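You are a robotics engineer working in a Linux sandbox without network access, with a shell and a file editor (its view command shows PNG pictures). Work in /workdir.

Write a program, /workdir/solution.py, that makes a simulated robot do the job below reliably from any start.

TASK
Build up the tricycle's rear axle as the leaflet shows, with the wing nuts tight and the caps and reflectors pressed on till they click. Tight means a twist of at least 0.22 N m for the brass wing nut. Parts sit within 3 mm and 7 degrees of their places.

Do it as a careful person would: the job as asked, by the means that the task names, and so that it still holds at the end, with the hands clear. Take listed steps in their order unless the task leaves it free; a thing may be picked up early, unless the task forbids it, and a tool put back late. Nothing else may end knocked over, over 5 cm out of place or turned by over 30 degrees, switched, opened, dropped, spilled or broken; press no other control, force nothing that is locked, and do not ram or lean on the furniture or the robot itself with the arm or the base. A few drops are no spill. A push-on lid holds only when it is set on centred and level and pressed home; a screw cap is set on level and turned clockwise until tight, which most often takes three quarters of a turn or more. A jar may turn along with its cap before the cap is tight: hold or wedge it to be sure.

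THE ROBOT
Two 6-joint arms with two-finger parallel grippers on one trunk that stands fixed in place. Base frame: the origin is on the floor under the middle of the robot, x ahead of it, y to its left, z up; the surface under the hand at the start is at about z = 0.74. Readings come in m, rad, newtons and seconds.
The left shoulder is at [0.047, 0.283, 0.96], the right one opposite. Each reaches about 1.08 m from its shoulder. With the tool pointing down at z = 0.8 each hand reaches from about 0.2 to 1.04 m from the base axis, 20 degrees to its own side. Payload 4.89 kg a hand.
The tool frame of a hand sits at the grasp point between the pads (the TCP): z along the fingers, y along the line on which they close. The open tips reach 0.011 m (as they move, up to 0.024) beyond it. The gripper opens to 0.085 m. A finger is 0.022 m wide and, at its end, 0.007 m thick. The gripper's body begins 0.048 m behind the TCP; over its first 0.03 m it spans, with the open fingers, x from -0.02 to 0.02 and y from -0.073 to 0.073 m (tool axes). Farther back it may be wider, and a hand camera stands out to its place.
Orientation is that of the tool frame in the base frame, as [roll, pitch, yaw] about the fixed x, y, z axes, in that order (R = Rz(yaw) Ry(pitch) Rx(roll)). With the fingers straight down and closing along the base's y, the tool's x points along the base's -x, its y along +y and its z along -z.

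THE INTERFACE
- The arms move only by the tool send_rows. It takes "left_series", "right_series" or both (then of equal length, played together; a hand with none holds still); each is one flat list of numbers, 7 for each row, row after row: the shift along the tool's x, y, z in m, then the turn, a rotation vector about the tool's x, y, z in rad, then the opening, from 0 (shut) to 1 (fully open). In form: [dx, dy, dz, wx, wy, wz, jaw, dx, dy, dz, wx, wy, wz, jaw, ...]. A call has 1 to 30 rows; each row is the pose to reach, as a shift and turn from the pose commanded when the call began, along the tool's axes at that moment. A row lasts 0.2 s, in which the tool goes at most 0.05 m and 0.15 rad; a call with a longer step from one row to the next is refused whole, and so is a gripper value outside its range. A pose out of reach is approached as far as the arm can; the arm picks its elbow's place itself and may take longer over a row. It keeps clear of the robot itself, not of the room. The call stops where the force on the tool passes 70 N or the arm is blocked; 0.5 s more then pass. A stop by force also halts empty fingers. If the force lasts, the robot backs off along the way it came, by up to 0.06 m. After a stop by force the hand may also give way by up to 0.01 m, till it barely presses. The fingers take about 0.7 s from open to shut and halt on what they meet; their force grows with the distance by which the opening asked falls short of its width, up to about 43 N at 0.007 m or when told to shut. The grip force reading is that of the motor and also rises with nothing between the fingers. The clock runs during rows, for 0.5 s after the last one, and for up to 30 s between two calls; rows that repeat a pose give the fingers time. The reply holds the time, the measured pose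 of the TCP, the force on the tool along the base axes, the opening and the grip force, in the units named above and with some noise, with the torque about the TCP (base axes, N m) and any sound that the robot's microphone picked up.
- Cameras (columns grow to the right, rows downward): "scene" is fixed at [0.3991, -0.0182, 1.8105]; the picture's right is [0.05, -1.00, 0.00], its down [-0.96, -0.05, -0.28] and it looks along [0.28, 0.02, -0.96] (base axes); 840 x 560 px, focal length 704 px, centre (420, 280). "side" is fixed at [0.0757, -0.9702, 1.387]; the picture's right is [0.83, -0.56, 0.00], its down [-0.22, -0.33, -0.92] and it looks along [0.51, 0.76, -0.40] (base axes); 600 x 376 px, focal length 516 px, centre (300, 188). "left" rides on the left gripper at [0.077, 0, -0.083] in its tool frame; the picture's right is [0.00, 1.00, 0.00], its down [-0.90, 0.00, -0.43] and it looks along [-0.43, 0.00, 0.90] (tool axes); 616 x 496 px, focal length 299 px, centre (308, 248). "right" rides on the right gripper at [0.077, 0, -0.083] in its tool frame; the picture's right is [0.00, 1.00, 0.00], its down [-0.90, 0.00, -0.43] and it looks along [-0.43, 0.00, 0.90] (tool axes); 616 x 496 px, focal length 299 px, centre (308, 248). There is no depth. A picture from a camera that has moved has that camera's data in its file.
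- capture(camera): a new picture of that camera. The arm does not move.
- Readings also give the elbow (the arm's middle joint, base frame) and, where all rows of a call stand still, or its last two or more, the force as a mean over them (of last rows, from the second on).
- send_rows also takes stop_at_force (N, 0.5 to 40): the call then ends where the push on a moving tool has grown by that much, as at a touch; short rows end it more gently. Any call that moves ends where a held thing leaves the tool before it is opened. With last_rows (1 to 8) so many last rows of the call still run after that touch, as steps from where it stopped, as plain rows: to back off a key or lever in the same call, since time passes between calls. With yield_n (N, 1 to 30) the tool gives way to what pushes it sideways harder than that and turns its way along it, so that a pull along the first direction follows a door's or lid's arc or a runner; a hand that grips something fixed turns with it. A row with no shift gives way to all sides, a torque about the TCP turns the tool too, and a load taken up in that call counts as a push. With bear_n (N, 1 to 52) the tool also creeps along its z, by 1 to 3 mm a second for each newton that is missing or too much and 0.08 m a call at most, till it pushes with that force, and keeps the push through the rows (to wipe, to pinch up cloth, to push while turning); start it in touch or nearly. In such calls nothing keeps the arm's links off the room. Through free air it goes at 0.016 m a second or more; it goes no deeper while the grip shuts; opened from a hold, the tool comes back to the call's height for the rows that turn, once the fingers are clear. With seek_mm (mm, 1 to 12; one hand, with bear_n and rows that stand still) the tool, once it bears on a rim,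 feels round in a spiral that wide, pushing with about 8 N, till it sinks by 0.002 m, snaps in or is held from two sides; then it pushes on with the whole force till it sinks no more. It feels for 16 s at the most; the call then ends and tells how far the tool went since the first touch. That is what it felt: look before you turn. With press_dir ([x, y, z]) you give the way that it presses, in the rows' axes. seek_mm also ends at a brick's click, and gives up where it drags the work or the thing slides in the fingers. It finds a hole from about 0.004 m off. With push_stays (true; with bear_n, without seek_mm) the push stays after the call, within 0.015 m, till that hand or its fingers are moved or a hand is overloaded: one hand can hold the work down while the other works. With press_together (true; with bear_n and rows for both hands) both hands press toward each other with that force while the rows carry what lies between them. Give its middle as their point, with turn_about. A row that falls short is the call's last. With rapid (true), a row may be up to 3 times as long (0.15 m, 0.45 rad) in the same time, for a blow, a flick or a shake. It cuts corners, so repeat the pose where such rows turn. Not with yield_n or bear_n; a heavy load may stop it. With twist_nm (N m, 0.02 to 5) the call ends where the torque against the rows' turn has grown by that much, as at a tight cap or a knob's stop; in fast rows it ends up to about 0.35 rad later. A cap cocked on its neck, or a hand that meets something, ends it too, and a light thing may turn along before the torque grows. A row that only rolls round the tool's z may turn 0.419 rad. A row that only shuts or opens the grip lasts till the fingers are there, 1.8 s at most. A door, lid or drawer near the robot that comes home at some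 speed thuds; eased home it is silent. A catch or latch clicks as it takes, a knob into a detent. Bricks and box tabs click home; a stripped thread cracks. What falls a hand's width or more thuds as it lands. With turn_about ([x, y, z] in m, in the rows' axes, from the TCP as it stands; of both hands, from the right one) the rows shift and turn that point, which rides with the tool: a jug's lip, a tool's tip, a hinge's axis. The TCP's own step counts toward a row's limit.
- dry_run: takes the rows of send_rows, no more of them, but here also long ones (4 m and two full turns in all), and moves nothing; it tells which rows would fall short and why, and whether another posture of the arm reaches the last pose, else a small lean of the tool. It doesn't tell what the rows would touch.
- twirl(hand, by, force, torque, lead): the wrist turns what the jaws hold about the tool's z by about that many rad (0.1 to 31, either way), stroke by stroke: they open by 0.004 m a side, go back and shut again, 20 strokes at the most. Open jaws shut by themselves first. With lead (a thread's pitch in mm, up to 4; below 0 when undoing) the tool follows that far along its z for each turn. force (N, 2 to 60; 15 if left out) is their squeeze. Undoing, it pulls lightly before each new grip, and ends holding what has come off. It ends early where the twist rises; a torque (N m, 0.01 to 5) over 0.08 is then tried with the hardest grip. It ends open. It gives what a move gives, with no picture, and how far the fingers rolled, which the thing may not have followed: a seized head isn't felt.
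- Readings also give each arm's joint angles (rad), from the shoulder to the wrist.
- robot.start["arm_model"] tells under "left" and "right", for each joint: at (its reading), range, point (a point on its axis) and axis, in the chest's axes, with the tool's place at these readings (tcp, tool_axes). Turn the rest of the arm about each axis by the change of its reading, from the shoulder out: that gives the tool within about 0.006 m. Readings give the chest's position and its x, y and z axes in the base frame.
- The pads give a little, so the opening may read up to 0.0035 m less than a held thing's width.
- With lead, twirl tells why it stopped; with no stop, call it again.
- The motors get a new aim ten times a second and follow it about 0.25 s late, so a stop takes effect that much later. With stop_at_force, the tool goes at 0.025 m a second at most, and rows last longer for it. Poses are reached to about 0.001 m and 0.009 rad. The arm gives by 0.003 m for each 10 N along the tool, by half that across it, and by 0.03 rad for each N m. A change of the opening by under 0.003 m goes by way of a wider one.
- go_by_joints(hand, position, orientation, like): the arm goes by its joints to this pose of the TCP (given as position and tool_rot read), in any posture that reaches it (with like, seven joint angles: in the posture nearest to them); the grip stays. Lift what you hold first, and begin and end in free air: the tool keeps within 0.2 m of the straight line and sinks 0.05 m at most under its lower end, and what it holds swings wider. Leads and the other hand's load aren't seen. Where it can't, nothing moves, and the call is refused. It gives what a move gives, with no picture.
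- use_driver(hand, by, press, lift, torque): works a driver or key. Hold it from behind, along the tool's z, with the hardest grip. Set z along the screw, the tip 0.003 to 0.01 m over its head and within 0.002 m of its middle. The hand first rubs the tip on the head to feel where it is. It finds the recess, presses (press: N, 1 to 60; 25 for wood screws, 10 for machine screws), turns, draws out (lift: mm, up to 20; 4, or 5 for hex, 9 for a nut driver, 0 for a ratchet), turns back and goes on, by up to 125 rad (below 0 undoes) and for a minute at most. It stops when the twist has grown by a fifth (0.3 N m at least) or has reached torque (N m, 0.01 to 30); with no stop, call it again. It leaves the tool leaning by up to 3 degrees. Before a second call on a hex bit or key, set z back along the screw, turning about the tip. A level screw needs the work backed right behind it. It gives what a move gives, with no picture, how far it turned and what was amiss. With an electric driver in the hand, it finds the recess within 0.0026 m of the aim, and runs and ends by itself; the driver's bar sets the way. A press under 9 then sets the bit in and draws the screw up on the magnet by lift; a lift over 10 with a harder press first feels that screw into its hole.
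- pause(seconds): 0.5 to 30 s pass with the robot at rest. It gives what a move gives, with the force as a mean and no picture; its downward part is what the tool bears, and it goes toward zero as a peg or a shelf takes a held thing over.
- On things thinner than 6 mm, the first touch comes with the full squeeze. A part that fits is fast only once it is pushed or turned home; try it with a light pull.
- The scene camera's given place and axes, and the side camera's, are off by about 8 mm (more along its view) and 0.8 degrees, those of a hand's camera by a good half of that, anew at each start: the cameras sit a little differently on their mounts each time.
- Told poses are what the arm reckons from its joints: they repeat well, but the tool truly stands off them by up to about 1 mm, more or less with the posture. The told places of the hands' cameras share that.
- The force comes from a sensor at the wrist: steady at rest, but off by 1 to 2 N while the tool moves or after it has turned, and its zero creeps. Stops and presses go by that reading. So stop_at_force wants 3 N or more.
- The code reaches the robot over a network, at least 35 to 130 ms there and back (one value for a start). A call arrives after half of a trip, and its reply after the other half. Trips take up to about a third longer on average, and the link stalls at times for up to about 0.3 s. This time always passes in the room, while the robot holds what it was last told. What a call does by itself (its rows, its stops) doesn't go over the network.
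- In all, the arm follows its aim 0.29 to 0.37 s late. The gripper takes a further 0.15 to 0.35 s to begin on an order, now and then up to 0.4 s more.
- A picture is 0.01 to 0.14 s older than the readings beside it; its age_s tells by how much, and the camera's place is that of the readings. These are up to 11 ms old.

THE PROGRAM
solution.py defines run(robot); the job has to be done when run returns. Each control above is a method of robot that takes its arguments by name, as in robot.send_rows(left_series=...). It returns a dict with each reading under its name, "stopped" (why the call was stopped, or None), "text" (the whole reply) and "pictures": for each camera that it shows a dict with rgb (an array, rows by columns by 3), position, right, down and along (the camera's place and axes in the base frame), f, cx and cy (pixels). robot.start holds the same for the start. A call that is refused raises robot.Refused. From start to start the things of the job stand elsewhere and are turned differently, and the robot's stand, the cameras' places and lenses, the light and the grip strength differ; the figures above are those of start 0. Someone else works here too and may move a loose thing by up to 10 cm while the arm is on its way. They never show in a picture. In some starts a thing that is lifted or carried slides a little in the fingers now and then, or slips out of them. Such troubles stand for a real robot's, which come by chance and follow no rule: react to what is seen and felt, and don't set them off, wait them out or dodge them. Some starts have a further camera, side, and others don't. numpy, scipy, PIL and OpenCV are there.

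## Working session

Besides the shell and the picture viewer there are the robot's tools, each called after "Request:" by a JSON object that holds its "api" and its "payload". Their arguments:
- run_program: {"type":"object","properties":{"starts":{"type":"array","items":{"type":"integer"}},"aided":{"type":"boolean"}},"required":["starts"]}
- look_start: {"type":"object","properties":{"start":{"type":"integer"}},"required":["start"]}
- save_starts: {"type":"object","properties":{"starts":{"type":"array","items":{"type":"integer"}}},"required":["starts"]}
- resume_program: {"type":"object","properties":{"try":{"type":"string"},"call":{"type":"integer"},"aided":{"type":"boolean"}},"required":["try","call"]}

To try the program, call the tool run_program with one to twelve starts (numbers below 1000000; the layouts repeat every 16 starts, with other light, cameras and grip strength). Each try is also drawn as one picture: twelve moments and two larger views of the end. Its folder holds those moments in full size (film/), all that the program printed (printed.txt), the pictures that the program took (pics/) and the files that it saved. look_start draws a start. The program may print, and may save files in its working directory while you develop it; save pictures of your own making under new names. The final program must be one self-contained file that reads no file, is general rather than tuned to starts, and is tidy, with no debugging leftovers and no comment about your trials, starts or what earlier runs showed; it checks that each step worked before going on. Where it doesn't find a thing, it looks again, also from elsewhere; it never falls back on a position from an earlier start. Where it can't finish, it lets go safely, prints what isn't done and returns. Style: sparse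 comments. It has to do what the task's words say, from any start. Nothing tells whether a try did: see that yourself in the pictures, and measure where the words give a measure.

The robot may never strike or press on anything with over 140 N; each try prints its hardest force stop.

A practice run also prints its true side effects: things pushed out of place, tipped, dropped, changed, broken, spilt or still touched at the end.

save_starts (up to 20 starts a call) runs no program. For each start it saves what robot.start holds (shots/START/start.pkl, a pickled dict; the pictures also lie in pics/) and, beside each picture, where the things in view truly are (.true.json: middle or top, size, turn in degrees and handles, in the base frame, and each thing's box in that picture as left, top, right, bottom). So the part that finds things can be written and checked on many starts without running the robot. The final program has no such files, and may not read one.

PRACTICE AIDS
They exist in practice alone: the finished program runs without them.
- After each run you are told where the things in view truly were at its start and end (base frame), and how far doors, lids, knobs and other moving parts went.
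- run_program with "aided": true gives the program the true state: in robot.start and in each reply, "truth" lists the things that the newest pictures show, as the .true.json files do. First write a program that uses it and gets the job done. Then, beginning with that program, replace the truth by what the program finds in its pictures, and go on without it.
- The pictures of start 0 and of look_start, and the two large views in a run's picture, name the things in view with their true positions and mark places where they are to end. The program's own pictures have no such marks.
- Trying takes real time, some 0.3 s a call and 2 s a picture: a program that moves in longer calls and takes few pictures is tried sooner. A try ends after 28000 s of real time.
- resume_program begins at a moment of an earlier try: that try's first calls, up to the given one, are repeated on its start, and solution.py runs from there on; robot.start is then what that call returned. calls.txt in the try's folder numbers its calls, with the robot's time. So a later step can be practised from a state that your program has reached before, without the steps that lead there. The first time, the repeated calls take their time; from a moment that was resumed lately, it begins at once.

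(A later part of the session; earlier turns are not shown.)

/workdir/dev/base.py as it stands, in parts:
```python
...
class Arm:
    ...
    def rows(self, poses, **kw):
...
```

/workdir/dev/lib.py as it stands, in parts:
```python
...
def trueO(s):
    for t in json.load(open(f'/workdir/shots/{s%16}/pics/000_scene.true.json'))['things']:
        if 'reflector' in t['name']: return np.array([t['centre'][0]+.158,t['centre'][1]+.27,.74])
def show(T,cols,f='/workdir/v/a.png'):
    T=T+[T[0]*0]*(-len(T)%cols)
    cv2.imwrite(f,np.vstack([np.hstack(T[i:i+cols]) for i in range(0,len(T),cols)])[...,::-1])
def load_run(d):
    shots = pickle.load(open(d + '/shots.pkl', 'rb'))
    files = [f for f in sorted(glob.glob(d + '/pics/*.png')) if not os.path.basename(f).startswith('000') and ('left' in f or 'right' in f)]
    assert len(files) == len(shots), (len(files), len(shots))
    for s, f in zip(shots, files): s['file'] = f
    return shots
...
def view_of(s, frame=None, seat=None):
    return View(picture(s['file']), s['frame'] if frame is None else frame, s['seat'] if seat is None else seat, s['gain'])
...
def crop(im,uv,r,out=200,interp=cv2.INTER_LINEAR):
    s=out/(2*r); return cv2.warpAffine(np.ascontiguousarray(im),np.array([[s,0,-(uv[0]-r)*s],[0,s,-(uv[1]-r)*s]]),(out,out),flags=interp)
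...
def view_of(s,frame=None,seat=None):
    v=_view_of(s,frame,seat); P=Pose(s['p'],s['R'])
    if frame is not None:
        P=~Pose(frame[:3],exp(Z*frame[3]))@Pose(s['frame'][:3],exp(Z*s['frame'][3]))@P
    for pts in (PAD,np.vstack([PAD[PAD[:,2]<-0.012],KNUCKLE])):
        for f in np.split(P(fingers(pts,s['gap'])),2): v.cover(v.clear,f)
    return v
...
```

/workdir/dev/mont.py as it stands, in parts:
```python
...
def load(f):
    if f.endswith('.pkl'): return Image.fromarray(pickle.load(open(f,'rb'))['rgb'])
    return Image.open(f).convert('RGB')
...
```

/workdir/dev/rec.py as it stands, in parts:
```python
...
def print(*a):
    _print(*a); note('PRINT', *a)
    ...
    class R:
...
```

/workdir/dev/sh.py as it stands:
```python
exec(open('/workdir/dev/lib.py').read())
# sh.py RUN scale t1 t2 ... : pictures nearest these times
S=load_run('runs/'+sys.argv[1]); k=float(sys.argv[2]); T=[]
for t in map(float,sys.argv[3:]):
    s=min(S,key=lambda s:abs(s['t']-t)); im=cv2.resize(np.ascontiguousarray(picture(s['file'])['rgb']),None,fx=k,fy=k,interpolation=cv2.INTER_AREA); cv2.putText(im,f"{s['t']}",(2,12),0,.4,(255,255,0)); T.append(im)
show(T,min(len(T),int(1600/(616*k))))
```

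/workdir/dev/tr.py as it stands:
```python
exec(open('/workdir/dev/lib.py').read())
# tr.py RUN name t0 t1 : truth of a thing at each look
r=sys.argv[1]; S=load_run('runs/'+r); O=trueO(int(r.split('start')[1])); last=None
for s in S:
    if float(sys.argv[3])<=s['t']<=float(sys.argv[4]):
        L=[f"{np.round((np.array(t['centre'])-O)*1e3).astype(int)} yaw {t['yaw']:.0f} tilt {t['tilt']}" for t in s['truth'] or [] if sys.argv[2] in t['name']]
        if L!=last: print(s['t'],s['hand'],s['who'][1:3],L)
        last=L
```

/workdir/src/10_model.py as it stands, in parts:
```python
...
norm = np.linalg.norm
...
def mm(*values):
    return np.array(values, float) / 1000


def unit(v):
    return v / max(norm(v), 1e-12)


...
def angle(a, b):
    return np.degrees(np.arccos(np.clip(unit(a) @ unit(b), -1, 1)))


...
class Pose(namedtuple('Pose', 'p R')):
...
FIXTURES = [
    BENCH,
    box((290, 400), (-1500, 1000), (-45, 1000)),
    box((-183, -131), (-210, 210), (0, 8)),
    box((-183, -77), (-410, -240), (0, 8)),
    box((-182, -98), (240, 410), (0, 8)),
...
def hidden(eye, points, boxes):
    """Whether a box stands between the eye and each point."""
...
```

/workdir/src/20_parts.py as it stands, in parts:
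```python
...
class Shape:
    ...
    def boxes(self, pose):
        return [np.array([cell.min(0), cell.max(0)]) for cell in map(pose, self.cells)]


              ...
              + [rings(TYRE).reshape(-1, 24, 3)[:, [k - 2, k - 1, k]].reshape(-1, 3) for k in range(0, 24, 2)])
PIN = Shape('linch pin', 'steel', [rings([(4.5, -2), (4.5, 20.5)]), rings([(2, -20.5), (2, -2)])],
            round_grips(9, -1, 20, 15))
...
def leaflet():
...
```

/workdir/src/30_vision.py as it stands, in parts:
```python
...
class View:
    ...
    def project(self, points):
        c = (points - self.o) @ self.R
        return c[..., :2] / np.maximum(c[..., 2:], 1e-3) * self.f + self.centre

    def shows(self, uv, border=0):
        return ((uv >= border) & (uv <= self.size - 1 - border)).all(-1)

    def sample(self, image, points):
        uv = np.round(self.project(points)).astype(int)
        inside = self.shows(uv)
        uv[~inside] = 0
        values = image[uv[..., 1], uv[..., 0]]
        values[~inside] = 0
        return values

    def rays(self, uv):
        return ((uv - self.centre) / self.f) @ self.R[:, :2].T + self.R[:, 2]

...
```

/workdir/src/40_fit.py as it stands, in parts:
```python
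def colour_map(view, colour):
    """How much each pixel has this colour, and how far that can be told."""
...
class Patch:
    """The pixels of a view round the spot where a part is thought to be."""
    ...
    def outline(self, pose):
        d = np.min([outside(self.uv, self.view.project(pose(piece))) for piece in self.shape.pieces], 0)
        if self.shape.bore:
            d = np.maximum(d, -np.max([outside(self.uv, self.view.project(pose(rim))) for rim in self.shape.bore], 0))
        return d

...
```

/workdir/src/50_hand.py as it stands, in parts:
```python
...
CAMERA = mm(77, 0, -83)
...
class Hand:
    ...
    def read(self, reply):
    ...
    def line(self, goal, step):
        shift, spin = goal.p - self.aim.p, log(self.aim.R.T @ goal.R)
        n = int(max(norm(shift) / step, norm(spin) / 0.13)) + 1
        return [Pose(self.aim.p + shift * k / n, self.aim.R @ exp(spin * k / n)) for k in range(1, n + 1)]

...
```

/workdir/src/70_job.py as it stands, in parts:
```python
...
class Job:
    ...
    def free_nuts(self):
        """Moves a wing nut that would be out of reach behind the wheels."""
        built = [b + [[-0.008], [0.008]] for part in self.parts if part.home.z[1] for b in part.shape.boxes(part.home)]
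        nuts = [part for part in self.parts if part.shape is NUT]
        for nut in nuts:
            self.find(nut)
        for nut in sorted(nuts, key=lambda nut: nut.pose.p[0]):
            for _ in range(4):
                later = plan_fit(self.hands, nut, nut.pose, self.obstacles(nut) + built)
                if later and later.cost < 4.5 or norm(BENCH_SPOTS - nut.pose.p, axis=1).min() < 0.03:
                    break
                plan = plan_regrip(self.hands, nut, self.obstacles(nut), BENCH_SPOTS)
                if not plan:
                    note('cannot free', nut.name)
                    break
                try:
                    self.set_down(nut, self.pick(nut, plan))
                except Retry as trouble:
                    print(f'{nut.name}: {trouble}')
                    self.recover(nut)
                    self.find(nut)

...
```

```bash
cd /workdir && cat > dev/ih.py <<'E'
exec(open('/workdir/dev/lib.py').read())
# in-hand truth vs expectation
KEY={'spacer':'spacer','washer':'washer','wheel':'wheel','linch pin':'pin','cap':'cap','tread':'tread','wing nut':'nut','reflector':'reflector'}
P=leaflet(); rows={}
for d in sorted(glob.glob('runs/'+sys.argv[1]+'_*')):
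    k=int(d.split('start')[1]); O=trueO(k); S=pickle.load(open(d+'/shots.pkl','rb'))
    for s in S:
        if s['who'][1:3]==['sight','fit'] and s['expect'] is not None:
            part=P[s['part']]; e=Pose(*s['expect'])(part.shape.middle)
            home=norm(e-part.home(part.shape.middle))<.004
            if home!=(len(sys.argv)>2): continue
            c=[t for t in s['truth'] if KEY[part.shape.name] in t['name']]
            if not c: continue
            t=min(c,key=lambda t:norm(t['centre']-O-e)); dd=(t['centre']-O-e)*1e3
            if norm(dd)<30: rows.setdefault(s['part'],[]).append(f"{k}:{dd[0]:.0f},{dd[1]:.0f},{dd[2]:.0f}/{(t['yaw']+45)%90-45:.0f},{(t['tilt']+45)%90-45}".replace('-0','0'))
for i in sorted(rows): print(P[i].name, ' '.join(rows[i]))
E
python3 dev/ih.py 015; echo; python3 dev/ih.py 015 home | grep -E "pin|refl"
```

```text
right spacer 48:0,0,0/1,0 49:-1,0,-1/-1,0 50:-1,-1,0/3,1 52:0,0,0/-2,0 54:-1,0,0/0,0 55:-1,0,0/0,0 56:0,1,1/2,1 57:1,0,0/0,0 60:-1,-1,0/0,0 61:0,0,-1/-6,-2 63:-1,0,-1/0,0
left spacer 48:0,0,0/0,0 49:0,0,0/0,0 50:0,0,0/-1,0 52:0,-1,0/0,0 54:0,-1,0/1,0 55:0,0,0/0,0 56:1,0,1/5,1 57:0,0,0/1,0 60:0,-1,0/1,0 61:1,0,0/4,1 63:1,-1,0/4,1
left washer 48:0,0,0/-1,0 49:0,1,1/0,0 50:0,0,0/-1,0 52:0,0,1/0,0 54:0,0,1/-1,0 55:0,0,0/-1,0 56:1,0,0/-1,0 57:0,0,0/0,0 60:0,0,0/1,0 61:0,0,0/1,0 63:0,0,0/0,0
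right washer 48:-1,0,0/0,0 49:0,0,1/-1,0 50:-1,0,1/0,0 52:0,0,0/0,0 54:0,0,0/0,0 55:-1,-1,0/0,0 56:-1,1,0/0,0 57:0,0,0/0,0 60:-1,-1,1/0,0 61:0,0,-1/0,0 63:0,-1,0/0,0
right wheel 48:0,0,0/0,0 49:0,1,0/2,0 50:0,0,0/-1,0 52:-1,-1,-1/2,0 54:0,0,0/2,0 55:0,0,0/3,0 56:0,-1,0/-3,0 57:0,-1,0/-1,0 60:0,0,0/-1,0 61:0,1,0/0,0 63:0,-1,-1/0,0
left wheel 48:1,-1,0/-1,0 49:0,0,0/-1,0 52:0,0,0/-3,0 54:0,1,0/-2,0 55:0,-1,0/0,0 56:0,0,0/-2,0 57:0,-1,0/-4,-1 60:1,-1,-1/-2,0 61:-1,-1,-1/3,0 63:3,-1,0/3,0
left washer 48:0,-1,0/0,0 49:-1,0,1/-1,0 52:0,0,0/0,0 54:0,0,0/0,0 55:0,0,0/0,0 56:1,0,0/-1,0 60:0,-1,0/-1,0 61:0,-1,1/0,0
right washer 48:0,-1,0/0,0 49:-1,-1,0/0,0 52:-1,0,0/-1,0 54:-1,0,0/0,0 55:-1,0,1/0,0 56:0,0,0/1,0 60:0,-1,0/0,0 61:0,0,0/0,0
right linch pin 48:-1,0,1/0,1 49:-1,-1,0/0,0 52:0,0,1/0,0 54:-1,0,1/0,0 55:-1,0,0/0,0 56:0,0,0/0,0 60:-1,0,1/0,1 61:0,-1,1/-17,1
left linch pin 48:0,0,1/0,0 49:0,0,1/0,1 52:0,0,0/0,0 54:0,0,1/0,0 55:1,0,0/0,1 56:0,1,1/0,0 60:0,-1,1/0,0 61:0,0,0/0,1
left cap 48:0,0,1/-2,0 49:-1,0,0/1,0 52:0,-1,0/0,0 54:0,0,0/0,0 55:0,0,0/0,0 60:0,-1,0/1,0 61:0,0,0/0,0
right cap 48:-1,0,0/2,0 49:-1,0,0/-1,0 52:-1,0,0/0,0 54:-1,0,0/0,0 55:-1,0,0/0,0 60:-1,-1,1/0,0 61:-1,-1,1/0,0
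left tread 48:0,0,0/0,0 49:-1,-1,1/0,0 52:0,0,1/0,1 54:0,1,0/0,0 55:0,-1,0/0,0 60:0,-1,0/0,0 61:-1,0,0/0,1
left wing nut 48:-1,0,0/30,1
right wing nut 49:0,0,1/-45,0 55:0,0,0/44,0 61:-1,0,0/-30,0
right reflector 48:0,0,1/0,0 49:0,0,0/0,0 55:0,-1,1/0,0 61:0,0,0/0,0
left reflector 48:0,0,1/0,0 49:0,0,1/0,0 55:0,-1,0/0,0 61:0,1,0/-1,2

right linch pin 48:0,0,-1/0,5 49:-1,0,-1/0,6 52:-1,0,-1/0,6 54:-1,0,-1/0,6 55:-1,0,-1/0,6 56:0,0,-1/0,3 60:1,0,-1/0,6 61:-1,0,-1/-17,6
left linch pin 48:-1,-1,-1/0,6 49:-1,0,-1/0,6 52:1,0,-1/0,6 54:-1,0,-1/0,6 55:-1,-1,-1/0,6 56:-1,0,-1/0,6 60:-1,0,-1/0,6 61:-1,-1,-1/0,6
right reflector 48:0,0,0/0,0 49:0,0,-1/0,4 55:0,0,-1/-1,4 61:0,0,0/0,0
left reflector 48:0,0,0/0,0 61:0,0,0/0,0
```

```bash
cd /workdir && grep -hE "reflector" -A4 runs/015_start49/log.txt | grep -vE "^--" | tail -16 | cut -c1-130; grep -E "pressed" runs/015_start*/log.txt | cut -c10-110 | awk '$2>700'; grep -E "stroke|tight|opened|pull" runs/015_start*/log.txt | cut -c14-120; grep -E " rim|sought" runs/015_start*/log.txt | cut -c14-120
```

```text
 828.0 plan right reflector 1.3 right w25 off [-2.5  0.  19.2] tilt 15>15 turn 0 to [-65. -48. 102.]
 836.1 sight right reflector [0.6 0.2 0. ] [-0.  -0.  -0.7] 0.94
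 840.8 gripped [ 0.5 -0.3 -0.9] 0.0244 [0.3 0.  0.3]
 847.1 sight right reflector [-0.4 -0.   1.3] [-0.   9.2 -0. ] 0.93
 851.1 pushed [-0.9 -0.3 -0.3] [-2.2 -0.9 -0.5] 
 854.9 pressed [ 2.5 -0.4  0.3] [-0.1 -0.1 -1.3] heard: snapheard: pop
 858.1 sight right reflector [-0.1  0.2  0. ] [0. 0. 0.] 0.83
 858.1 plan left reflector 1.3 right w25 off [-2.5  0.  19.2] tilt 15>15 turn 0 to [-65.  48. 102.]
 862.9 sight left reflector [ 0.2 -0.   0. ] [-0. -0.  2.] 0.93
 867.6 gripped [-0.4 -0.1  0.2] 0.0239 [-0.3  0.2 -0.2]
 873.7 sight left reflector [-0.5  0.   1.8] [ 0.   9.9 -0. ] 0.91
 877.6 pushed [-0.5 -0.4 -0.2] [-2.9 -1.9 -0.2] heard: snap
 881.5 pressed [ 3.2 -0.5 -0.1] [ 0.2 -2.  -2.2] heard: snapheard: pop
 881.5 PRINT Stopped: the left reflector does not go home.
 881.5 PRINT Not done: left reflector.
start48/log.txt: 765.8 pressed [ 0.5  0.1 -0.3] [ 2.7  2.8 -2.8] heard: snap
start48/log.txt: 792.4 pressed [0.7 0.  0.2] [-3.1 -1.1 -0.5] heard: snap
start49/log.txt: 854.9 pressed [ 2.5 -0.4  0.3] [-0.1 -0.1 -1.3] heard: snapheard: pop
start49/log.txt: 881.5 pressed [ 3.2 -0.5 -0.1] [ 0.2 -2.  -2.2] heard: snapheard: pop
start55/log.txt: 805.9 pressed [ 1.9 -0.2 -0.1] [ 0.9  1.  -2. ] heard: snapheard: pop
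start55/log.txt: 832.7 pressed [ 3.8  0.1 -0.4] [-2.2  1.   0.5] heard: snapheard: pop
start61/log.txt: 824.4 pressed [ 1.6 -0.6 -0.4] [ 2.3 -2.3  0. ] heard: snap
start61/log.txt: 851.7 pressed [ 1.7 -0.5 -0.1] [-1.  -2.2  0.6] heard: snap
t48/log.txt: 491.6 pull True [ -2.2  57.7 130.5]
t48/log.txt: 592.8 stroke 10 [-29.   -0.1  -5. ] [-0.4  1.5  1.9] 0.0208 [0.1 0.4 0.2] stopped in row 14 (r
t48/log.txt: 599.3 tight [ 0. -2. 15. 23. 31. 36. 50. 54.] 
t48/log.txt: 600.7 opened [-44.   -5.1  -5. ]
t48/log.txt: 631.6 pull True [ -2.5 -57.9 130.7]
t48/log.txt: 732.6 stroke 10 [-53.    6.9  -5. ] [-0.1  3.2  2.9] 0.0208 [ 0.5  0.1 -0.8] stopped in row 15
t48/log.txt: 739.1 tight [ 0. -5.  5. 24. 37. 37. 54. 52.] 
t48/log.txt: 740.8 opened [-57.   12.9  -7. ]
t49/log.txt: 564.9 pull True [ -2.1  56.6 130.2]
t49/log.txt: 668.7 stroke 10 [13. 19. -8.] [ 1.9 -0.6  1.6] 0.0204 [-0.3  0.9 -0.2] stopped in row 13 (righ
t49/log.txt: 674.1 tight [ 0.  0. 22. 25. 35. 45. 43.] 
t49/log.txt: 676.0 opened [31.9 41.1 -7. ]
t49/log.txt: 714.6 pull True [ -2.  -58.3 130.2]
t49/log.txt: 817.7 stroke 10 [ 73. -34.  -3.] [-1.8 -5.1 -0.5] 0.0211 [ 0.3  0.3 -0.4] stopped in row 13 (l
t49/log.txt: 824.8 tight [ 0.  0. 15. 25. 30. 27. 46. 50.] 
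t49/log.txt: 826.3 opened [100. -43.  -5.]
t55/log.txt: 522.5 pull True [ -2.   58.  131.3]
t55/log.txt: 626.1 stroke 10 [-75. -33.  -3.] [-2.6  4.9  4.2] 0.0208 [ 0.3 -0.   0.4] stopped in row 12 (r
t55/log.txt: 634.2 tight [ 0. -1. 16. 22. 29. 41. 36. 55. 50.] 
t55/log.txt: 635.9 opened [-106.  -44.   -7.]
t55/log.txt: 668.6 pull True [ -1.8 -57.5 130.8]
t55/log.txt: 771.3 stroke 10 [-127.  -54.   -8.] [-4.3  8.5  6.3] 0.0208 [-0.1 -0.2 -0.2] stopped in row 16
t55/log.txt: 777.8 tight [ 0. -7. 12. 18. 38. 49. 48.] 
t55/log.txt: 779.3 opened [-145.  -67.   -9.]
t61/log.txt: 604.8 pull True [ -3.   57.  130.5]
t61/log.txt: 620.5 stroke 1 [ -9. -22.  11.] [-1.   1.2  1.2] 0.0213 [ 0.5 -0.3 -0.1] stopped in row 5 (rig
t61/log.txt: 643.2 tight [ 0. 12. 12. 12. 14. 18. 20. 20. 21. 22. 21. 22. 23. 24. 24. 24. 26. 29. 29. 26. 3
t61/log.txt: 644.8 opened [-22. -55.  26.]
t61/log.txt: 683.0 pull True [ -2.8 -57.8 130.7]
t61/log.txt: 788.1 stroke 10 [-2. 22. -9.] [ 1.7  0.4 -1.7] 0.0204 [ 0.2 -0.1 -0.2] stopped in row 13 (left
t61/log.txt: 793.7 tight [ 0. -7. 18. 27. 34. 43. 43.] 
t61/log.txt: 795.5 opened [ -8.  28. -12.]
t48/log.txt: 412.4 rim [ 0.1 -9.  -0.2]
t48/log.txt: 420.7 sought [ 0.2  0.5 -0.3]
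t48/log.txt: 451.5 rim [ 0.9  0.5 12.9]
t48/log.txt: 455.6 sought [0.6 0.9 0.2]
t52/log.txt:  57.6 rim [ -5.  -89.4   0.3]
t52/log.txt:  73.8 sought [ 0.2 -9.   0.3]
t54/log.txt: 314.2 rim [  0.5 -22.6   0.1]
t54/log.txt: 322.3 sought [ 1.5  1.1 -0.4]
t54/log.txt: 432.6 rim [ 0.6 -9.3  0.3]
t54/log.txt: 445.5 sought [ 0.1  0.5 -0.2]
t55/log.txt: 139.1 rim [  0.4 -63.8  -0.4]
t55/log.txt: 163.5 sought [-0.6  1.8  0.3]
t55/log.txt: 295.8 rim [  0.3 -22.9  -0. ]
t55/log.txt: 316.8 sought [0.4 2.3 0.2]
t55/log.txt: 422.5 rim [ 0.2 -9.7 -0.2]
t55/log.txt: 425.7 sought [ 0.8 -0.1 -0.5]
t56/log.txt: 117.9 rim [ 0.1 63.4 -0.5]
t56/log.txt: 141.5 sought [-0.9 -2.6  0.4]
t57/log.txt:  52.9 rim [ -0.4 -88.   -0.3]
t57/log.txt:  66.6 sought [-0.3 -7.6 -0.4]
t57/log.txt: 149.6 rim [  0.1 -64.1  -0.3]
t57/log.txt: 157.7 sought [-0.7  0.8  0.1]
t57/log.txt: 296.0 rim [ 0.  60.1  0.2]
t57/log.txt: 308.3 sought [ 1.5 21.3  0.4]
t60/log.txt: 305.9 rim [ -0.1 -22.6   0.1]
t60/log.txt: 327.2 sought [-0.1  1.4  0.2]
t61/log.txt:  52.9 rim [  0.2 -89.8  -0.3]
t61/log.txt:  65.0 sought [-0.1 -9.3  1.4]
t61/log.txt:  93.2 rim [ 0.5 87.8 -0.4]
t61/log.txt: 106.9 sought [ 0.4  8.2 -0.3]
t61/log.txt: 521.0 rim [ 0.2 -9.4 -0.5]
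t61/log.txt: 533.3 sought [ 0.1  0.3 -1.2]
t63/log.txt: 111.8 rim [ 0.1 63.6 -0.1]
t63/log.txt: 124.0 sought [-0.2 -0.6 -0. ]
t63/log.txt: 263.5 rim [-0.3 61.9  0.4]
t63/log.txt: 271.3 sought [-1.3 41.8  2.2]
```

```bash
cd /workdir && python3 - <<'E'
import cv2,numpy as np
a=cv2.imread('runs/015_start63/film.png'); b=cv2.imread('runs/015_start57/film.png'); print(a.shape)
cv2.imwrite('v/b.png',np.vstack([a[600:],b[600:]]))
E
python3 dev/sh.py 015_start63 1 249.6 259.3
```

```text
(1000, 1280, 3)
```

View /workdir/v/b.png

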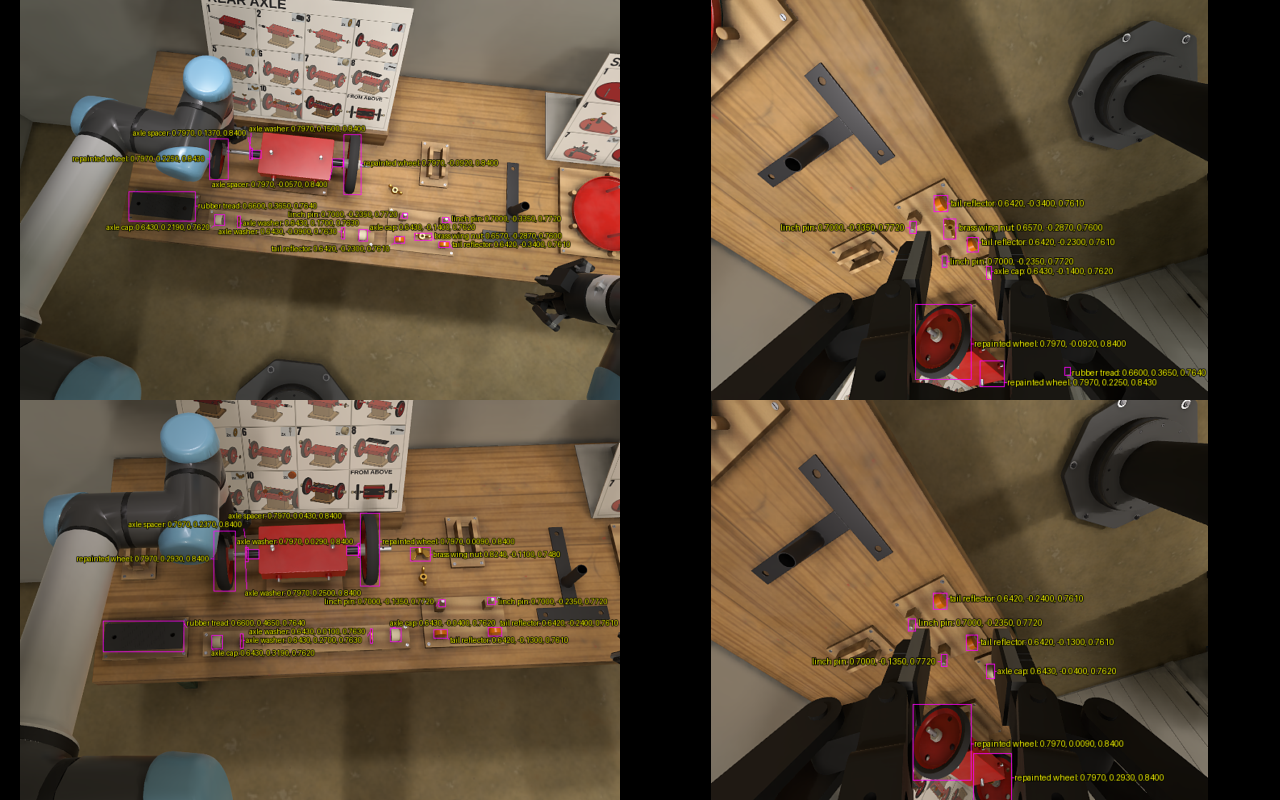

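View /workdir/v/a.png

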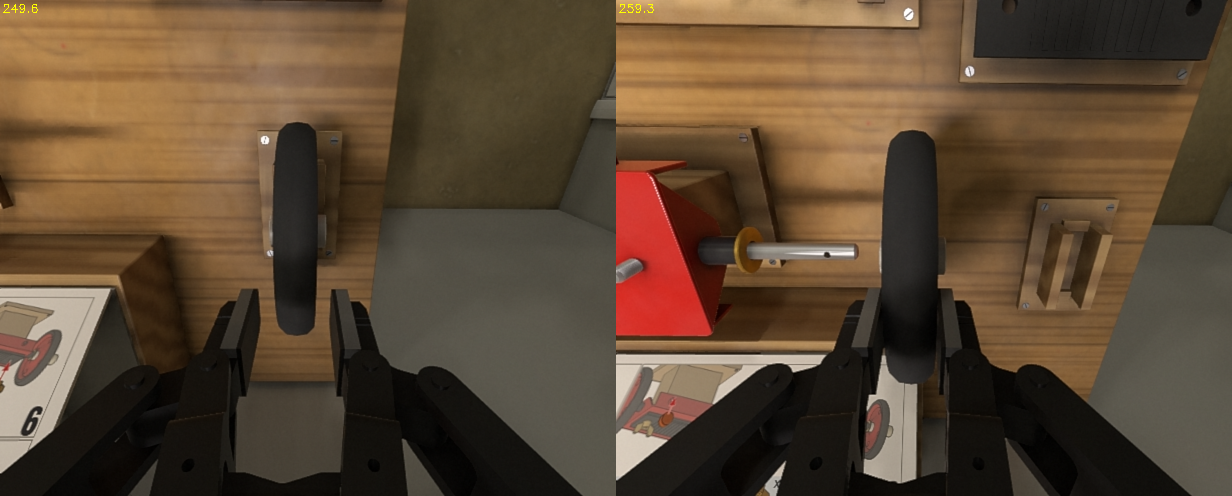

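```bash
cd /workdir && for s in 49 61 54; do echo == $s; grep -E "nut|spots|set down|recover|stud|turned" runs/015_start$s/log.txt | cut -c1-130 | head -40; python3 dev/tr.py 015_start$s nut 0 700 | cut -c1-150 | head -16; done
```

```text
== 49
 149.2 spots 0.53 [ -32. -232.   12.] 0.51 [  12. -160.   12.]
 158.3 inspect left wing nut [ -32. -232.   12.] [ -31.4 -229.     0.1] 0 0.8666
 161.8 spots 0.55 [  16. -152.   12.]
 174.0 inspect right wing nut [  16. -152.   12.] [  19.1 -155.3   -0.3] 0 0.8261
 174.0 plan right wing nut 9.4 right w17 off [-12.2  -0.   26.4] tilt 52>52 turn 35 to [-30. 252.   0.]
 184.9 sight right wing nut [1.2 0.4 0. ] [ 0.  -0.  -0.4] 0.86
 209.2 set down [-29.3 252.4  -0.2] True
 212.2 sight right wing nut [-0.8  0.3  0. ] [0.  0.  2.6] 0.86
 466.3 plan left wing nut 3.8 right w17 off [ 1.4  0.  28.3] tilt 15>15 turn 18 to [ -3.  58. 124.]
 475.7 sight left wing nut [ 0.1 -0.1  0. ] [-0.   0.   0.4] 0
 475.7 PRINT left wing nut: it is not where it was
 478.0 spots 0.31 [   0. -180.   12.] 0.15 [-224.   16.   12.] 0.13 [-224.   72.   12.]
 487.1 inspect left wing nut [   0. -180.   12.] [  -3.2 -178.3   -0.1] 0 0.8681
 487.1 plan left wing nut 2.1 right w41 off [-8.8 -0.  29.2] tilt 37>38 turn 13 to [ -30. -252.    0.]
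 496.6 sight left wing nut [0.3 0.1 0. ] [-0.   0.  -1.9] 0.75
 511.5 set down [ -29.3 -251.6   -0. ] True
 514.5 sight left wing nut [-0.5  0.5  0. ] [0.  0.  2.4] 0.51
 514.5 PRINT left wing nut: it has not stayed as it was set down
 516.4 spots
 518.2 spots 0.14 [ -32. -252.   12.]
 520.4 spots 0.50 [ -32. -256.   12.]
 534.7 inspect left wing nut [ -32. -256.   12.] [ -30.3 -251.8    0.3] 0 0.8391
 534.7 plan left wing nut 3.4 right w17 off [ 0.  0. 27.] tilt 0>0 turn 1 to [ -3.  58. 124.]
 541.6 sight left wing nut [-0.5  0.7  0. ] [-0.  -0.   0.5] 0.86
 553.3 sight left wing nut [ 2.1 -2.5  2.4] [-13.2 -11.   -0.1] 0.83
 556.7 on stud [ -3.4  58.6 131.2]
 563.1 turned [ -2.1  56.6 130.2] [10.2 -5.3  2.1]
 677.8 sight left wing nut [0.3 0.7 0. ] [0. 0. 0.] 0.8
 677.8 plan right wing nut 2.7 left w17 off [ 0.  0. 27.] tilt 0>0 turn 18 to [ -3. -58. 124.]
 690.0 sight right wing nut [-0.9  0.5  0. ] [ 0.   0.  -0.4] 0.86
 701.9 sight right wing nut [-4.4  4.4  0.2] [23.8 23.8 -0. ] 0.75
 705.5 on stud [ -2.8 -57.8 131. ]
 711.9 turned [ -2.1 -58.3 130.2] [ -5.5 -12.8   0.8]
 828.0 sight right wing nut [0.3 0.7 0. ] [0. 0. 0.] 0.82
3.2 left ['_calibrate', 'run'] ['[  19 -155   11] yaw -175 tilt 0']
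212.2 right ['sight', 'set_down'] ['[-31 253  11] yaw 152 tilt 0']
== 61
 167.5 spots 0.51 [   4. -168.   12.] 0.34 [ -52. -136.   12.]
 177.4 inspect left wing nut [   4. -168.   12.] [   4.9 -159.9   -0.3] 0 0.9022
 181.3 spots 0.58 [ -52. -120.   12.]
 194.0 inspect right wing nut [ -52. -120.   12.] [ -48.4 -125.4   -0.1] 0 0.9038
 194.0 plan right wing nut 2.4 left w41 off [-13.3  -0.   27.9] tilt 45>45 turn 20 to [-30. 252.   0.]
 207.1 sight right wing nut [0.9 0.  0. ] [ 0.  -0.   0.8] 0.73
 232.3 set down [-30.3 251.6  -0.1] True
 235.6 sight right wing nut [ 0.1 -0.2  0. ] [0.  0.  0.4] 0.86
 235.6 plan left wing nut 1.9 right w41 off [-11.8  -0.   25.7] tilt 38>38 turn 19 to [ -30. -252.    0.]
 253.0 sight left wing nut [0.2 0.5 0. ] [0.  0.  1.3] 0.69
 263.4 PRINT left wing nut: the part has slipped in the right hand
 263.4 recover 0 stopped in row 6 (right hand): the held thing left the tool; the commanded pose is now the measured one 
 268.6 spots 0.48 [ -68. -160.   12.]
 278.8 inspect left wing nut [ -68. -160.   12.] [ -70.5 -164.5   -0.3] 0 0.9104
 278.8 plan left wing nut 2.5 right w17 off [ 0.   0.  28.5] tilt 0>0 turn 9 to [ -30. -252.    0.]
 290.7 sight left wing nut [0.4 0.4 0. ] [ 0.  -0.  -1.4] 0.88
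 305.3 set down [ -29.6 -252.     0.1] True
 308.5 sight left wing nut [-0.7  0.3  0. ] [ 0.   0.  -0.4] 0.9
 570.6 plan left wing nut 3.1 right w17 off [ 0.  0. 27.] tilt 0>0 turn 15 to [ -3.  58. 124.]
 580.5 sight left wing nut [0.1 0.1 0. ] [ 0.  0. -0.] 0.9
 592.6 sight left wing nut [-1.1 -1.1  0.8] [-5.7  5.7 -0. ] 0.82
 596.6 on stud [ -2.4  57.7 131.2]
 603.1 turned [ -2.9  57.  130.5] [-3.6  1.   2.1]
 646.5 sight left wing nut [ 0.8 -5.3  0. ] [0. 0. 0.] 0.77
 646.5 plan right wing nut 2.3 left w17 off [ 0.  0. 27.] tilt 0>0 turn 0 to [ -3. -58. 124.]
 658.6 sight right wing nut [-0.2  0.4  0. ] [ 0.   0.  -0.3] 0.86
 670.5 sight right wing nut [-0.8 -1.4  0.8] [-7.3  4.1 -0. ] 0.86
 674.0 on stud [ -2.8 -58.  131.2]
 680.5 turned [ -2.8 -57.8 130.7] [2.1 2.2 2.1]
 797.2 sight right wing nut [0.3 0.1 0. ] [0. 0. 0.] 0.84
4.0 left ['_calibrate', 'run'] ['[ -48 -126   11] yaw 81 tilt 0']
235.6 left ['sight', 'set_down'] ['[-31 251  11] yaw 60 tilt 0']
670.5 left ['sight', 'fit'] ['[ -4 -59 157] yaw 60 tilt 0']
== 54
 154.6 spots 0.61 [ -96. -220.   12.] 0.51 [ -36. -268.   12.]
 163.3 inspect left wing nut [ -96. -220.   12.] [ -97.6 -223.2   12.4] 120.9 0.8982
 166.8 spots 0.62 [ -40. -256.   12.]
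 176.5 inspect right wing nut [ -40. -256.   12.] [ -31.7 -266.     0.2] 0 0.8951
 176.5 plan left wing nut 3.0 right w41 off [-14.5   0.   10.8] tilt 7>7 turn 96 to [  35.  -252.    13.2]
 186.4 sight left wing nut [-0.2  1.4  0. ] [ 0.  -0.   0.2] 0.93
 204.0 set down [  35.3 -252.5   13.2] True
 207.4 sight left wing nut [0.2 0.7 0. ] [-0.  -0.   0.8] 0.92
 483.6 plan left wing nut 3.2 right w41 off [-13.3  -0.   10.9] tilt 14>14 turn 1 to [  35.  -252.    13.2]
 493.1 sight left wing nut [-0.1 -0.1  0. ] [-0.   0.  -0.1] 0.91
 507.6 set down [  35.3 -252.    13.2] True
 511.0 sight left wing nut [-0.4  0.6  0. ] [-0.  -0.  -0.3] 0.92
 511.0 plan left wing nut 3.2 right w41 off [-13.3  -0.   10.9] tilt 14>14 turn 0 to [  35.  -252.    13.2]
 512.9 sight left wing nut [ 0.2 -0.1  0. ] [-0.  -0.  -0.2] 0.91
 527.9 set down [  35.2 -251.5   13.5] True
 531.3 sight left wing nut [-0.3  0.6  0. ] [-0.  -0.  -0.5] 0.92
 531.3 plan left wing nut 3.2 right w41 off [-13.3  -0.   10.9] tilt 14>14 turn 0 to [  35.  -252.    13.2]
 533.2 sight left wing nut [-0.1  0.   0. ] [0.  0.  0.5] 0.92
 548.3 set down [  35.7 -252.    13.4] True
 551.5 sight left wing nut [-0.   0.7  0. ] [-0.  -0.  -0.1] 0.92
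 551.5 plan left wing nut 3.2 right w41 off [-13.3  -0.   10.9] tilt 14>14 turn 0 to [  35.  -252.    13.2]
 553.3 sight left wing nut [ 0.1 -0.1  0. ] [-0.  -0.  -0.5] 0.92
 568.3 set down [  35.3 -252.1   13.2] True
 571.7 sight left wing nut [-0.2  0.8  0. ] [ 0.  0. -0.] 0.92
 571.7 plan left wing nut 3.2 right w41 off [-13.3  -0.   10.9] tilt 14>14 turn 0 to [  35.  -252.    13.2]
 573.5 sight left wing nut [0.1 0.  0. ] [ 0.  -0.   0.1] 0.91
 588.4 set down [  35.  -252.2   13.1] True
 591.8 sight left wing nut [0.2 0.9 0. ] [-0.   0.  -0.2] 0.91
 591.8 plan left wing nut 3.2 right w41 off [-13.3  -0.   10.9] tilt 14>14 turn 0 to [  35.  -252.    13.2]
 593.6 sight left wing nut [-0.2 -0.2  0. ] [ 0.   0.  -0.2] 0.92
 608.7 set down [  35.4 -252.1   13.2] True
 612.1 sight left wing nut [-0.1  0.5  0. ] [-0.  -0.  -0.6] 0.91
 612.1 plan left wing nut 3.2 right w41 off [-13.3  -0.   10.9] tilt 14>14 turn 1 to [  35.  -252.    13.2]
 613.9 sight left wing nut [0.1 0.2 0. ] [0.  0.  0.2] 0.91
 628.4 set down [  35.2 -251.8   13.3] True
 631.8 sight left wing nut [-0.1  0.5  0. ] [ 0.  -0.  -0.8] 0.92
 631.8 PRINT Stopped: the left wing nut does not go on.
 631.8 PRINT Not done: left wing nut, right wing nut, right reflector, left reflector.
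3.7 left ['_calibrate', 'run'] ['[ -97 -213    7] yaw 175 tilt 120']
207.4 right ['sight', 'set_down'] ['[  26 -252    7] yaw -89 tilt 120']
511.0 right ['sight', 'set_down'] ['[  26 -252    7] yaw -91 tilt 120']
531.3 right ['sight', 'set_down'] ['[  26 -251    7] yaw -90 tilt 120']
551.5 right ['sight', 'set_down'] ['[  26 -252    7] yaw -91 tilt 120']
571.7 right ['sight', 'set_down'] ['[  26 -252    7] yaw -90 tilt 120']
591.8 right ['sight', 'set_down'] ['[  26 -252    7] yaw -91 tilt 120']
```

```bash
cd /workdir && cat > dev/g1.py <<'E'
exec(open('/workdir/dev/lib.py').read())
S=load_run('runs/015_start49'); T=[]
for t,p in ((514.5,(-30,-251.5,0)),(516.4,(-30,-251.5,0)),(518.2,(-30,-251.5,0)),(478,(-3,-178,0))):
    s=min(S,key=lambda s:abs(s['t']-t)); v=view_of(s); uv=v.project(mm(*p)+.01*Z)
    a,b=colour_map(v,'brass')
    T+=[crop(v.raw.astype(np.uint8),uv,40,220,cv2.INTER_NEAREST),crop((np.dstack([a,a,1-b])*255).astype(np.uint8),uv,40,220,cv2.INTER_NEAREST)]
    u=uv.round().astype(int); print(t,s['gain'],v.raw[u[1],u[0]-21:u[0]+13:3].astype(int).tolist())
show(T,4)
E
python3 dev/g1.py; cat dev/p4.py
```

```text
514.5 [1.   0.91 0.88] [[141, 97, 28], [131, 91, 27], [120, 85, 23], [255, 255, 222], [255, 255, 252], [135, 110, 73], [144, 117, 79], [144, 117, 81], [141, 114, 77], [153, 138, 116], [253, 253, 254], [154, 137, 112]]
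516.4 [1.   0.91 0.88] [[143, 112, 64], [204, 179, 128], [240, 223, 178], [114, 81, 25], [98, 67, 18], [249, 244, 225], [135, 126, 92], [122, 101, 71], [132, 125, 115], [239, 235, 229], [103, 73, 25], [147, 113, 46]]
518.2 [1.   0.91 0.88] [[156, 123, 81], [124, 86, 30], [239, 224, 166], [219, 191, 116], [119, 85, 23], [255, 249, 207], [116, 96, 54], [110, 83, 50], [142, 126, 80], [237, 228, 163], [99, 68, 18], [114, 78, 24]]
478 [1.   0.91 0.88] [[165, 130, 84], [151, 118, 75], [145, 113, 74], [138, 108, 71], [131, 102, 64], [176, 143, 71], [95, 68, 17], [74, 55, 33], [77, 56, 22], [154, 121, 55], [100, 70, 26], [106, 83, 57]]
exec(open('/workdir/dev/lib.py').read())
def nut(mid,tilt,yaw):
    R=turn(Z,yaw)@turn(X,tilt); P=Pose(mm(*mid)-R@NUT.middle,R); return P.shifted(-Z*distance(P(NUT.points),FIXTURES).min())
C=[(0,(21,-188,11),0,147),(0,(-204,-14,11),0,52),(3,(-81,-145,11),0,74),(3,(-30,-150,11),0,90),(2,(178,-261,11),0,31),(4,(-214,-304,7),120,103),(4,(-214,-304,7),120,283),(9,(-151,-231,10),83,-3),(9,(-151,-231,10),83,177),(13,(-48,-126,11),0,81),(1,(19,-155,11),0,0),(15,(-143,-327,19),0,85),(11,(18,-425,11),0,120)]
for k,mid,tilt,yaw in C:
    parts=leaflet(); H=fake_hands(k,None); N=parts[14]; N.pose=nut(mid,tilt,yaw)
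    bx=lambda:FIXTURES+[b for q in parts if q.pose and q is not N for b in q.shape.boxes(q.pose)]
    for p in parts[:4]: p.pose=p.home
    now=bx()
    for p in parts[:13]: p.pose=p.home
    t=time.time(); print(k,mid,tilt,yaw,end=' ')
    pl=plan_fit(H,N,N.pose,bx())
    if not pl:
        print('regrip',end=' '); pl=plan_regrip(H,N,bx(),BENCH_SPOTS+[mm(-8,0,124)])
    if not pl:
        print('early',end=' '); pl=plan_regrip(H,N,now,BENCH_SPOTS)
    print(f'{time.time()-t:.0f}s',say(pl),pl and pl.end.p*1e3, pl and round(angle(pl.end.z,Z)))
```

View /workdir/v/a.png

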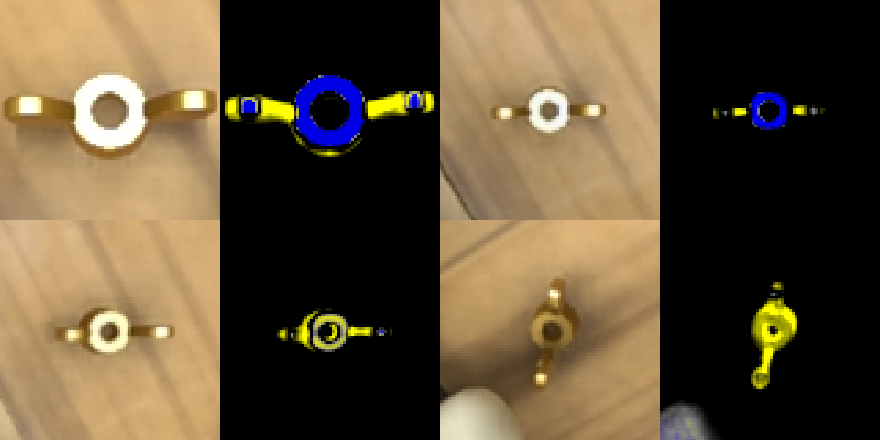

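```bash
cd /workdir && cat > dev/g2.py <<'E'
exec(open('/workdir/dev/lib.py').read())
T=[]
for r,p,t0,n in (('015_start56',(-157,144,22),303,6),('015_start58',(-79,21,8),49,6),('015_start58',(-158,-270,21),0,6),('015_start58',(-157,-180,21),0,6)):
    S=[s for s in load_run('runs/'+r) if s['t']>=t0]; C=[]; p=mm(*p)
    for s in S:
        P=Pose(s['p'],s['R']); c=(~P)(p)-CAMERA
        if angle(c,np.array([-.2,0,1]))<30: C.append((norm(c),s['n'],s,unit(P(CAMERA)-p)))
    used=[]
    for d,_,s,w in sorted(C):
        if len(used)<n and all(angle(w,u)>18 for u in used):
            used.append(w); v=view_of(s); im=crop(v.raw.astype(np.uint8),v.project(p),.028*v.f/d,240,cv2.INTER_CUBIC); cv2.putText(im,f"{s['t']} {d*1e3:.0f}",(2,12),0,.4,(255,255,0)); T.append(im)
    T+=[T[0]*0]*(n-len(used))
show(T,6)
E
python3 dev/g2.py; grep -E "inspect|spots" runs/015_start58/log.txt | head -5 | cut -c1-170;  grep -E "inspect|spots" runs/015_start56/log.txt | sed -n 5,9p | cut -c1-170
```

```text
  53.9 spots 0.47 [-76.  16.  12.] 0.45 [-88. 416.  12.] 0.37 [-24. 412.  12.] 0.17 [-200.  424.   12.]
  71.3 inspect right spacer [-76.  16.  12.] [-79.   20.3  10.7] 75.29 0.729
  82.3 inspect right spacer [-88. 416.  12.] [-125.1  392.4   25.2] 119.9 0.4087
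  90.4 inspect right spacer [-24. 412.  12.] [-20.4 395.2  -6.4] 54.33 0
  98.1 spots 0.48 [ 280. -224.   12.] 0.42 [-76.  12.  12.] 0.32 [-100.  368.   12.] 0.27 [108. -84. 128.]
 201.1 inspect right wing nut [ -72. -424.   12.] [ -75.3 -418.3    7.6] 90.31 0.8813
 424.5 spots 0.52 [-156.  152.   12.] 0.34 [ 112. -112.  128.] 0.32 [-172.  248.   12.] 0.29 [-136.  204.   12.]
 433.6 inspect left cap [-156.  152.   12.] [-157.2  145.5   22.8] 110.5 0.7286
 451.4 inspect left cap [ 112. -112.  128.] [ 108.7 -112.3  113.5] 35.09 0.782
 463.9 inspect left cap [-172.  248.   12.] [-154.2  267.    31.5] 157.5 0.6995
```

View /workdir/v/a.png

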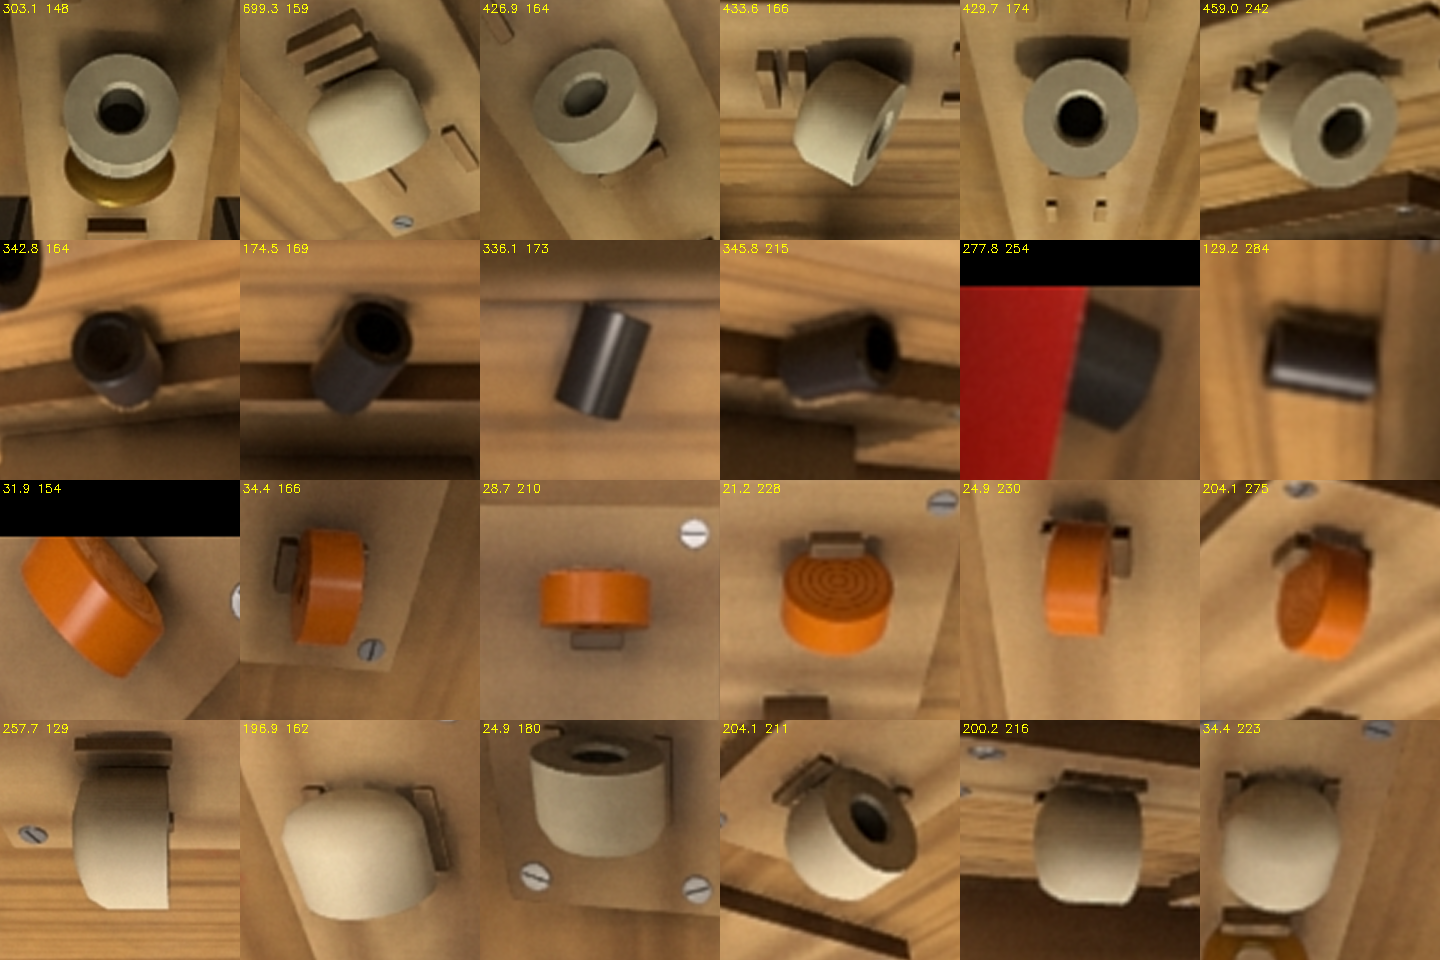

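```bash
cd /workdir
cat > dev/cs.py <<'E'
exec(open('/workdir/dev/lib.py').read())
P=leaflet(); D={}; rng=np.random.default_rng(0)
for d in sorted(glob.glob('runs/015_*')):
    S=load_run(d)
    for s in S[::2]:
        if '58' in d and s['t']>45 or '56' in d and s['t']>290 or '50' in d and s['t']>220: break
        if s['gap']<.06 and s['who'][2]!='pick': continue
        v=view_of(s); ps=[p and Pose(*p) for p in s['poses']]
        bx=[P[i].shape.boxes(p) if p else [] for i,p in enumerate(ps)]
        F=np.dstack([v.light,v.green,v.blue]); 
        top=np.c_[rng.uniform(-.22,.28,600),rng.uniform(-.47,.42,600),np.zeros(600)]
        ok=~hidden(v.o,top,np.array(sum(bx,[])+FIXTURES[26:])+[[-.004],[.004]])&(v.sample(v.clear,top)>0)&(v.project(top)[:,1]<330)
        w=v.sample(F,top[ok]); D.setdefault('wood',[]).append(w)
        for i,p in enumerate(ps):
            if not p or (p.p-v.o)@v.R[:,2]<.05 or norm(p.p-v.o)>.4 or not v.shows(v.project(p.p),20) or v.project(p.p)[1]>330: continue
            pa=Patch(v,P[i].shape,p(P[i].shape.middle),FIXTURES+sum(bx[:i]+bx[i+1:],[]))
            dep=(p.p-v.o)@v.R[:,2]; pts=v.o+v.rays(pa.uv)*dep
            m=(pa.outline(p)<-1.5)&~hidden(v.o,pts,[b for b in FIXTURES+sum(bx[:i]+bx[i+1:],[]) if b[1,2]>p.p[2]-.009])&(v.sample(v.clear,pts)>0)
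            x=v.sample(F,pts[m]); D.setdefault(P[i].shape.name,[]).append(x[rng.permutation(len(x))[:100]])
D={k:np.vstack(v) for k,v in D.items()}; pickle.dump(D,open('v/colours.pkl','wb'))
T=[];U=[]
for k,x in D.items():
    for L,(a,b,r) in ((T,(x[:,1],x[:,2],[[.2,1.2],[0,1.3]])),(U,(x[:,1]*x[:,2],x[:,0],[[0,1.3],[0,260]]))):
        h=np.histogram2d(a,b,60,r)[0].T[::-1]; im=cv2.applyColorMap(cv2.resize((np.log1p(h/len(x)*1e4)/6.5*255).clip(0,255).astype(np.uint8),(240,240),interpolation=0),cv2.COLORMAP_TURBO)[...,::-1].copy()
        for g in np.arange(0,1.31,.2):
            cv2.line(im,(int((g-r[0][0])/(r[0][1]-r[0][0])*240),0),(int((g-r[0][0])/(r[0][1]-r[0][0])*240),240),(200,200,200),1)
            y=240-int((g if L is T else g*250)/r[1][1]*240); cv2.line(im,(0,y),(240,y),(200,200,200),1)
        cv2.putText(im,k,(2,14),0,.5,(255,255,255)); L.append(im)
show(T+U,6)
E
time python3 dev/cs.py
```

```text
real	0m11.466s
user	0m10.884s
sys	0m0.365s
```

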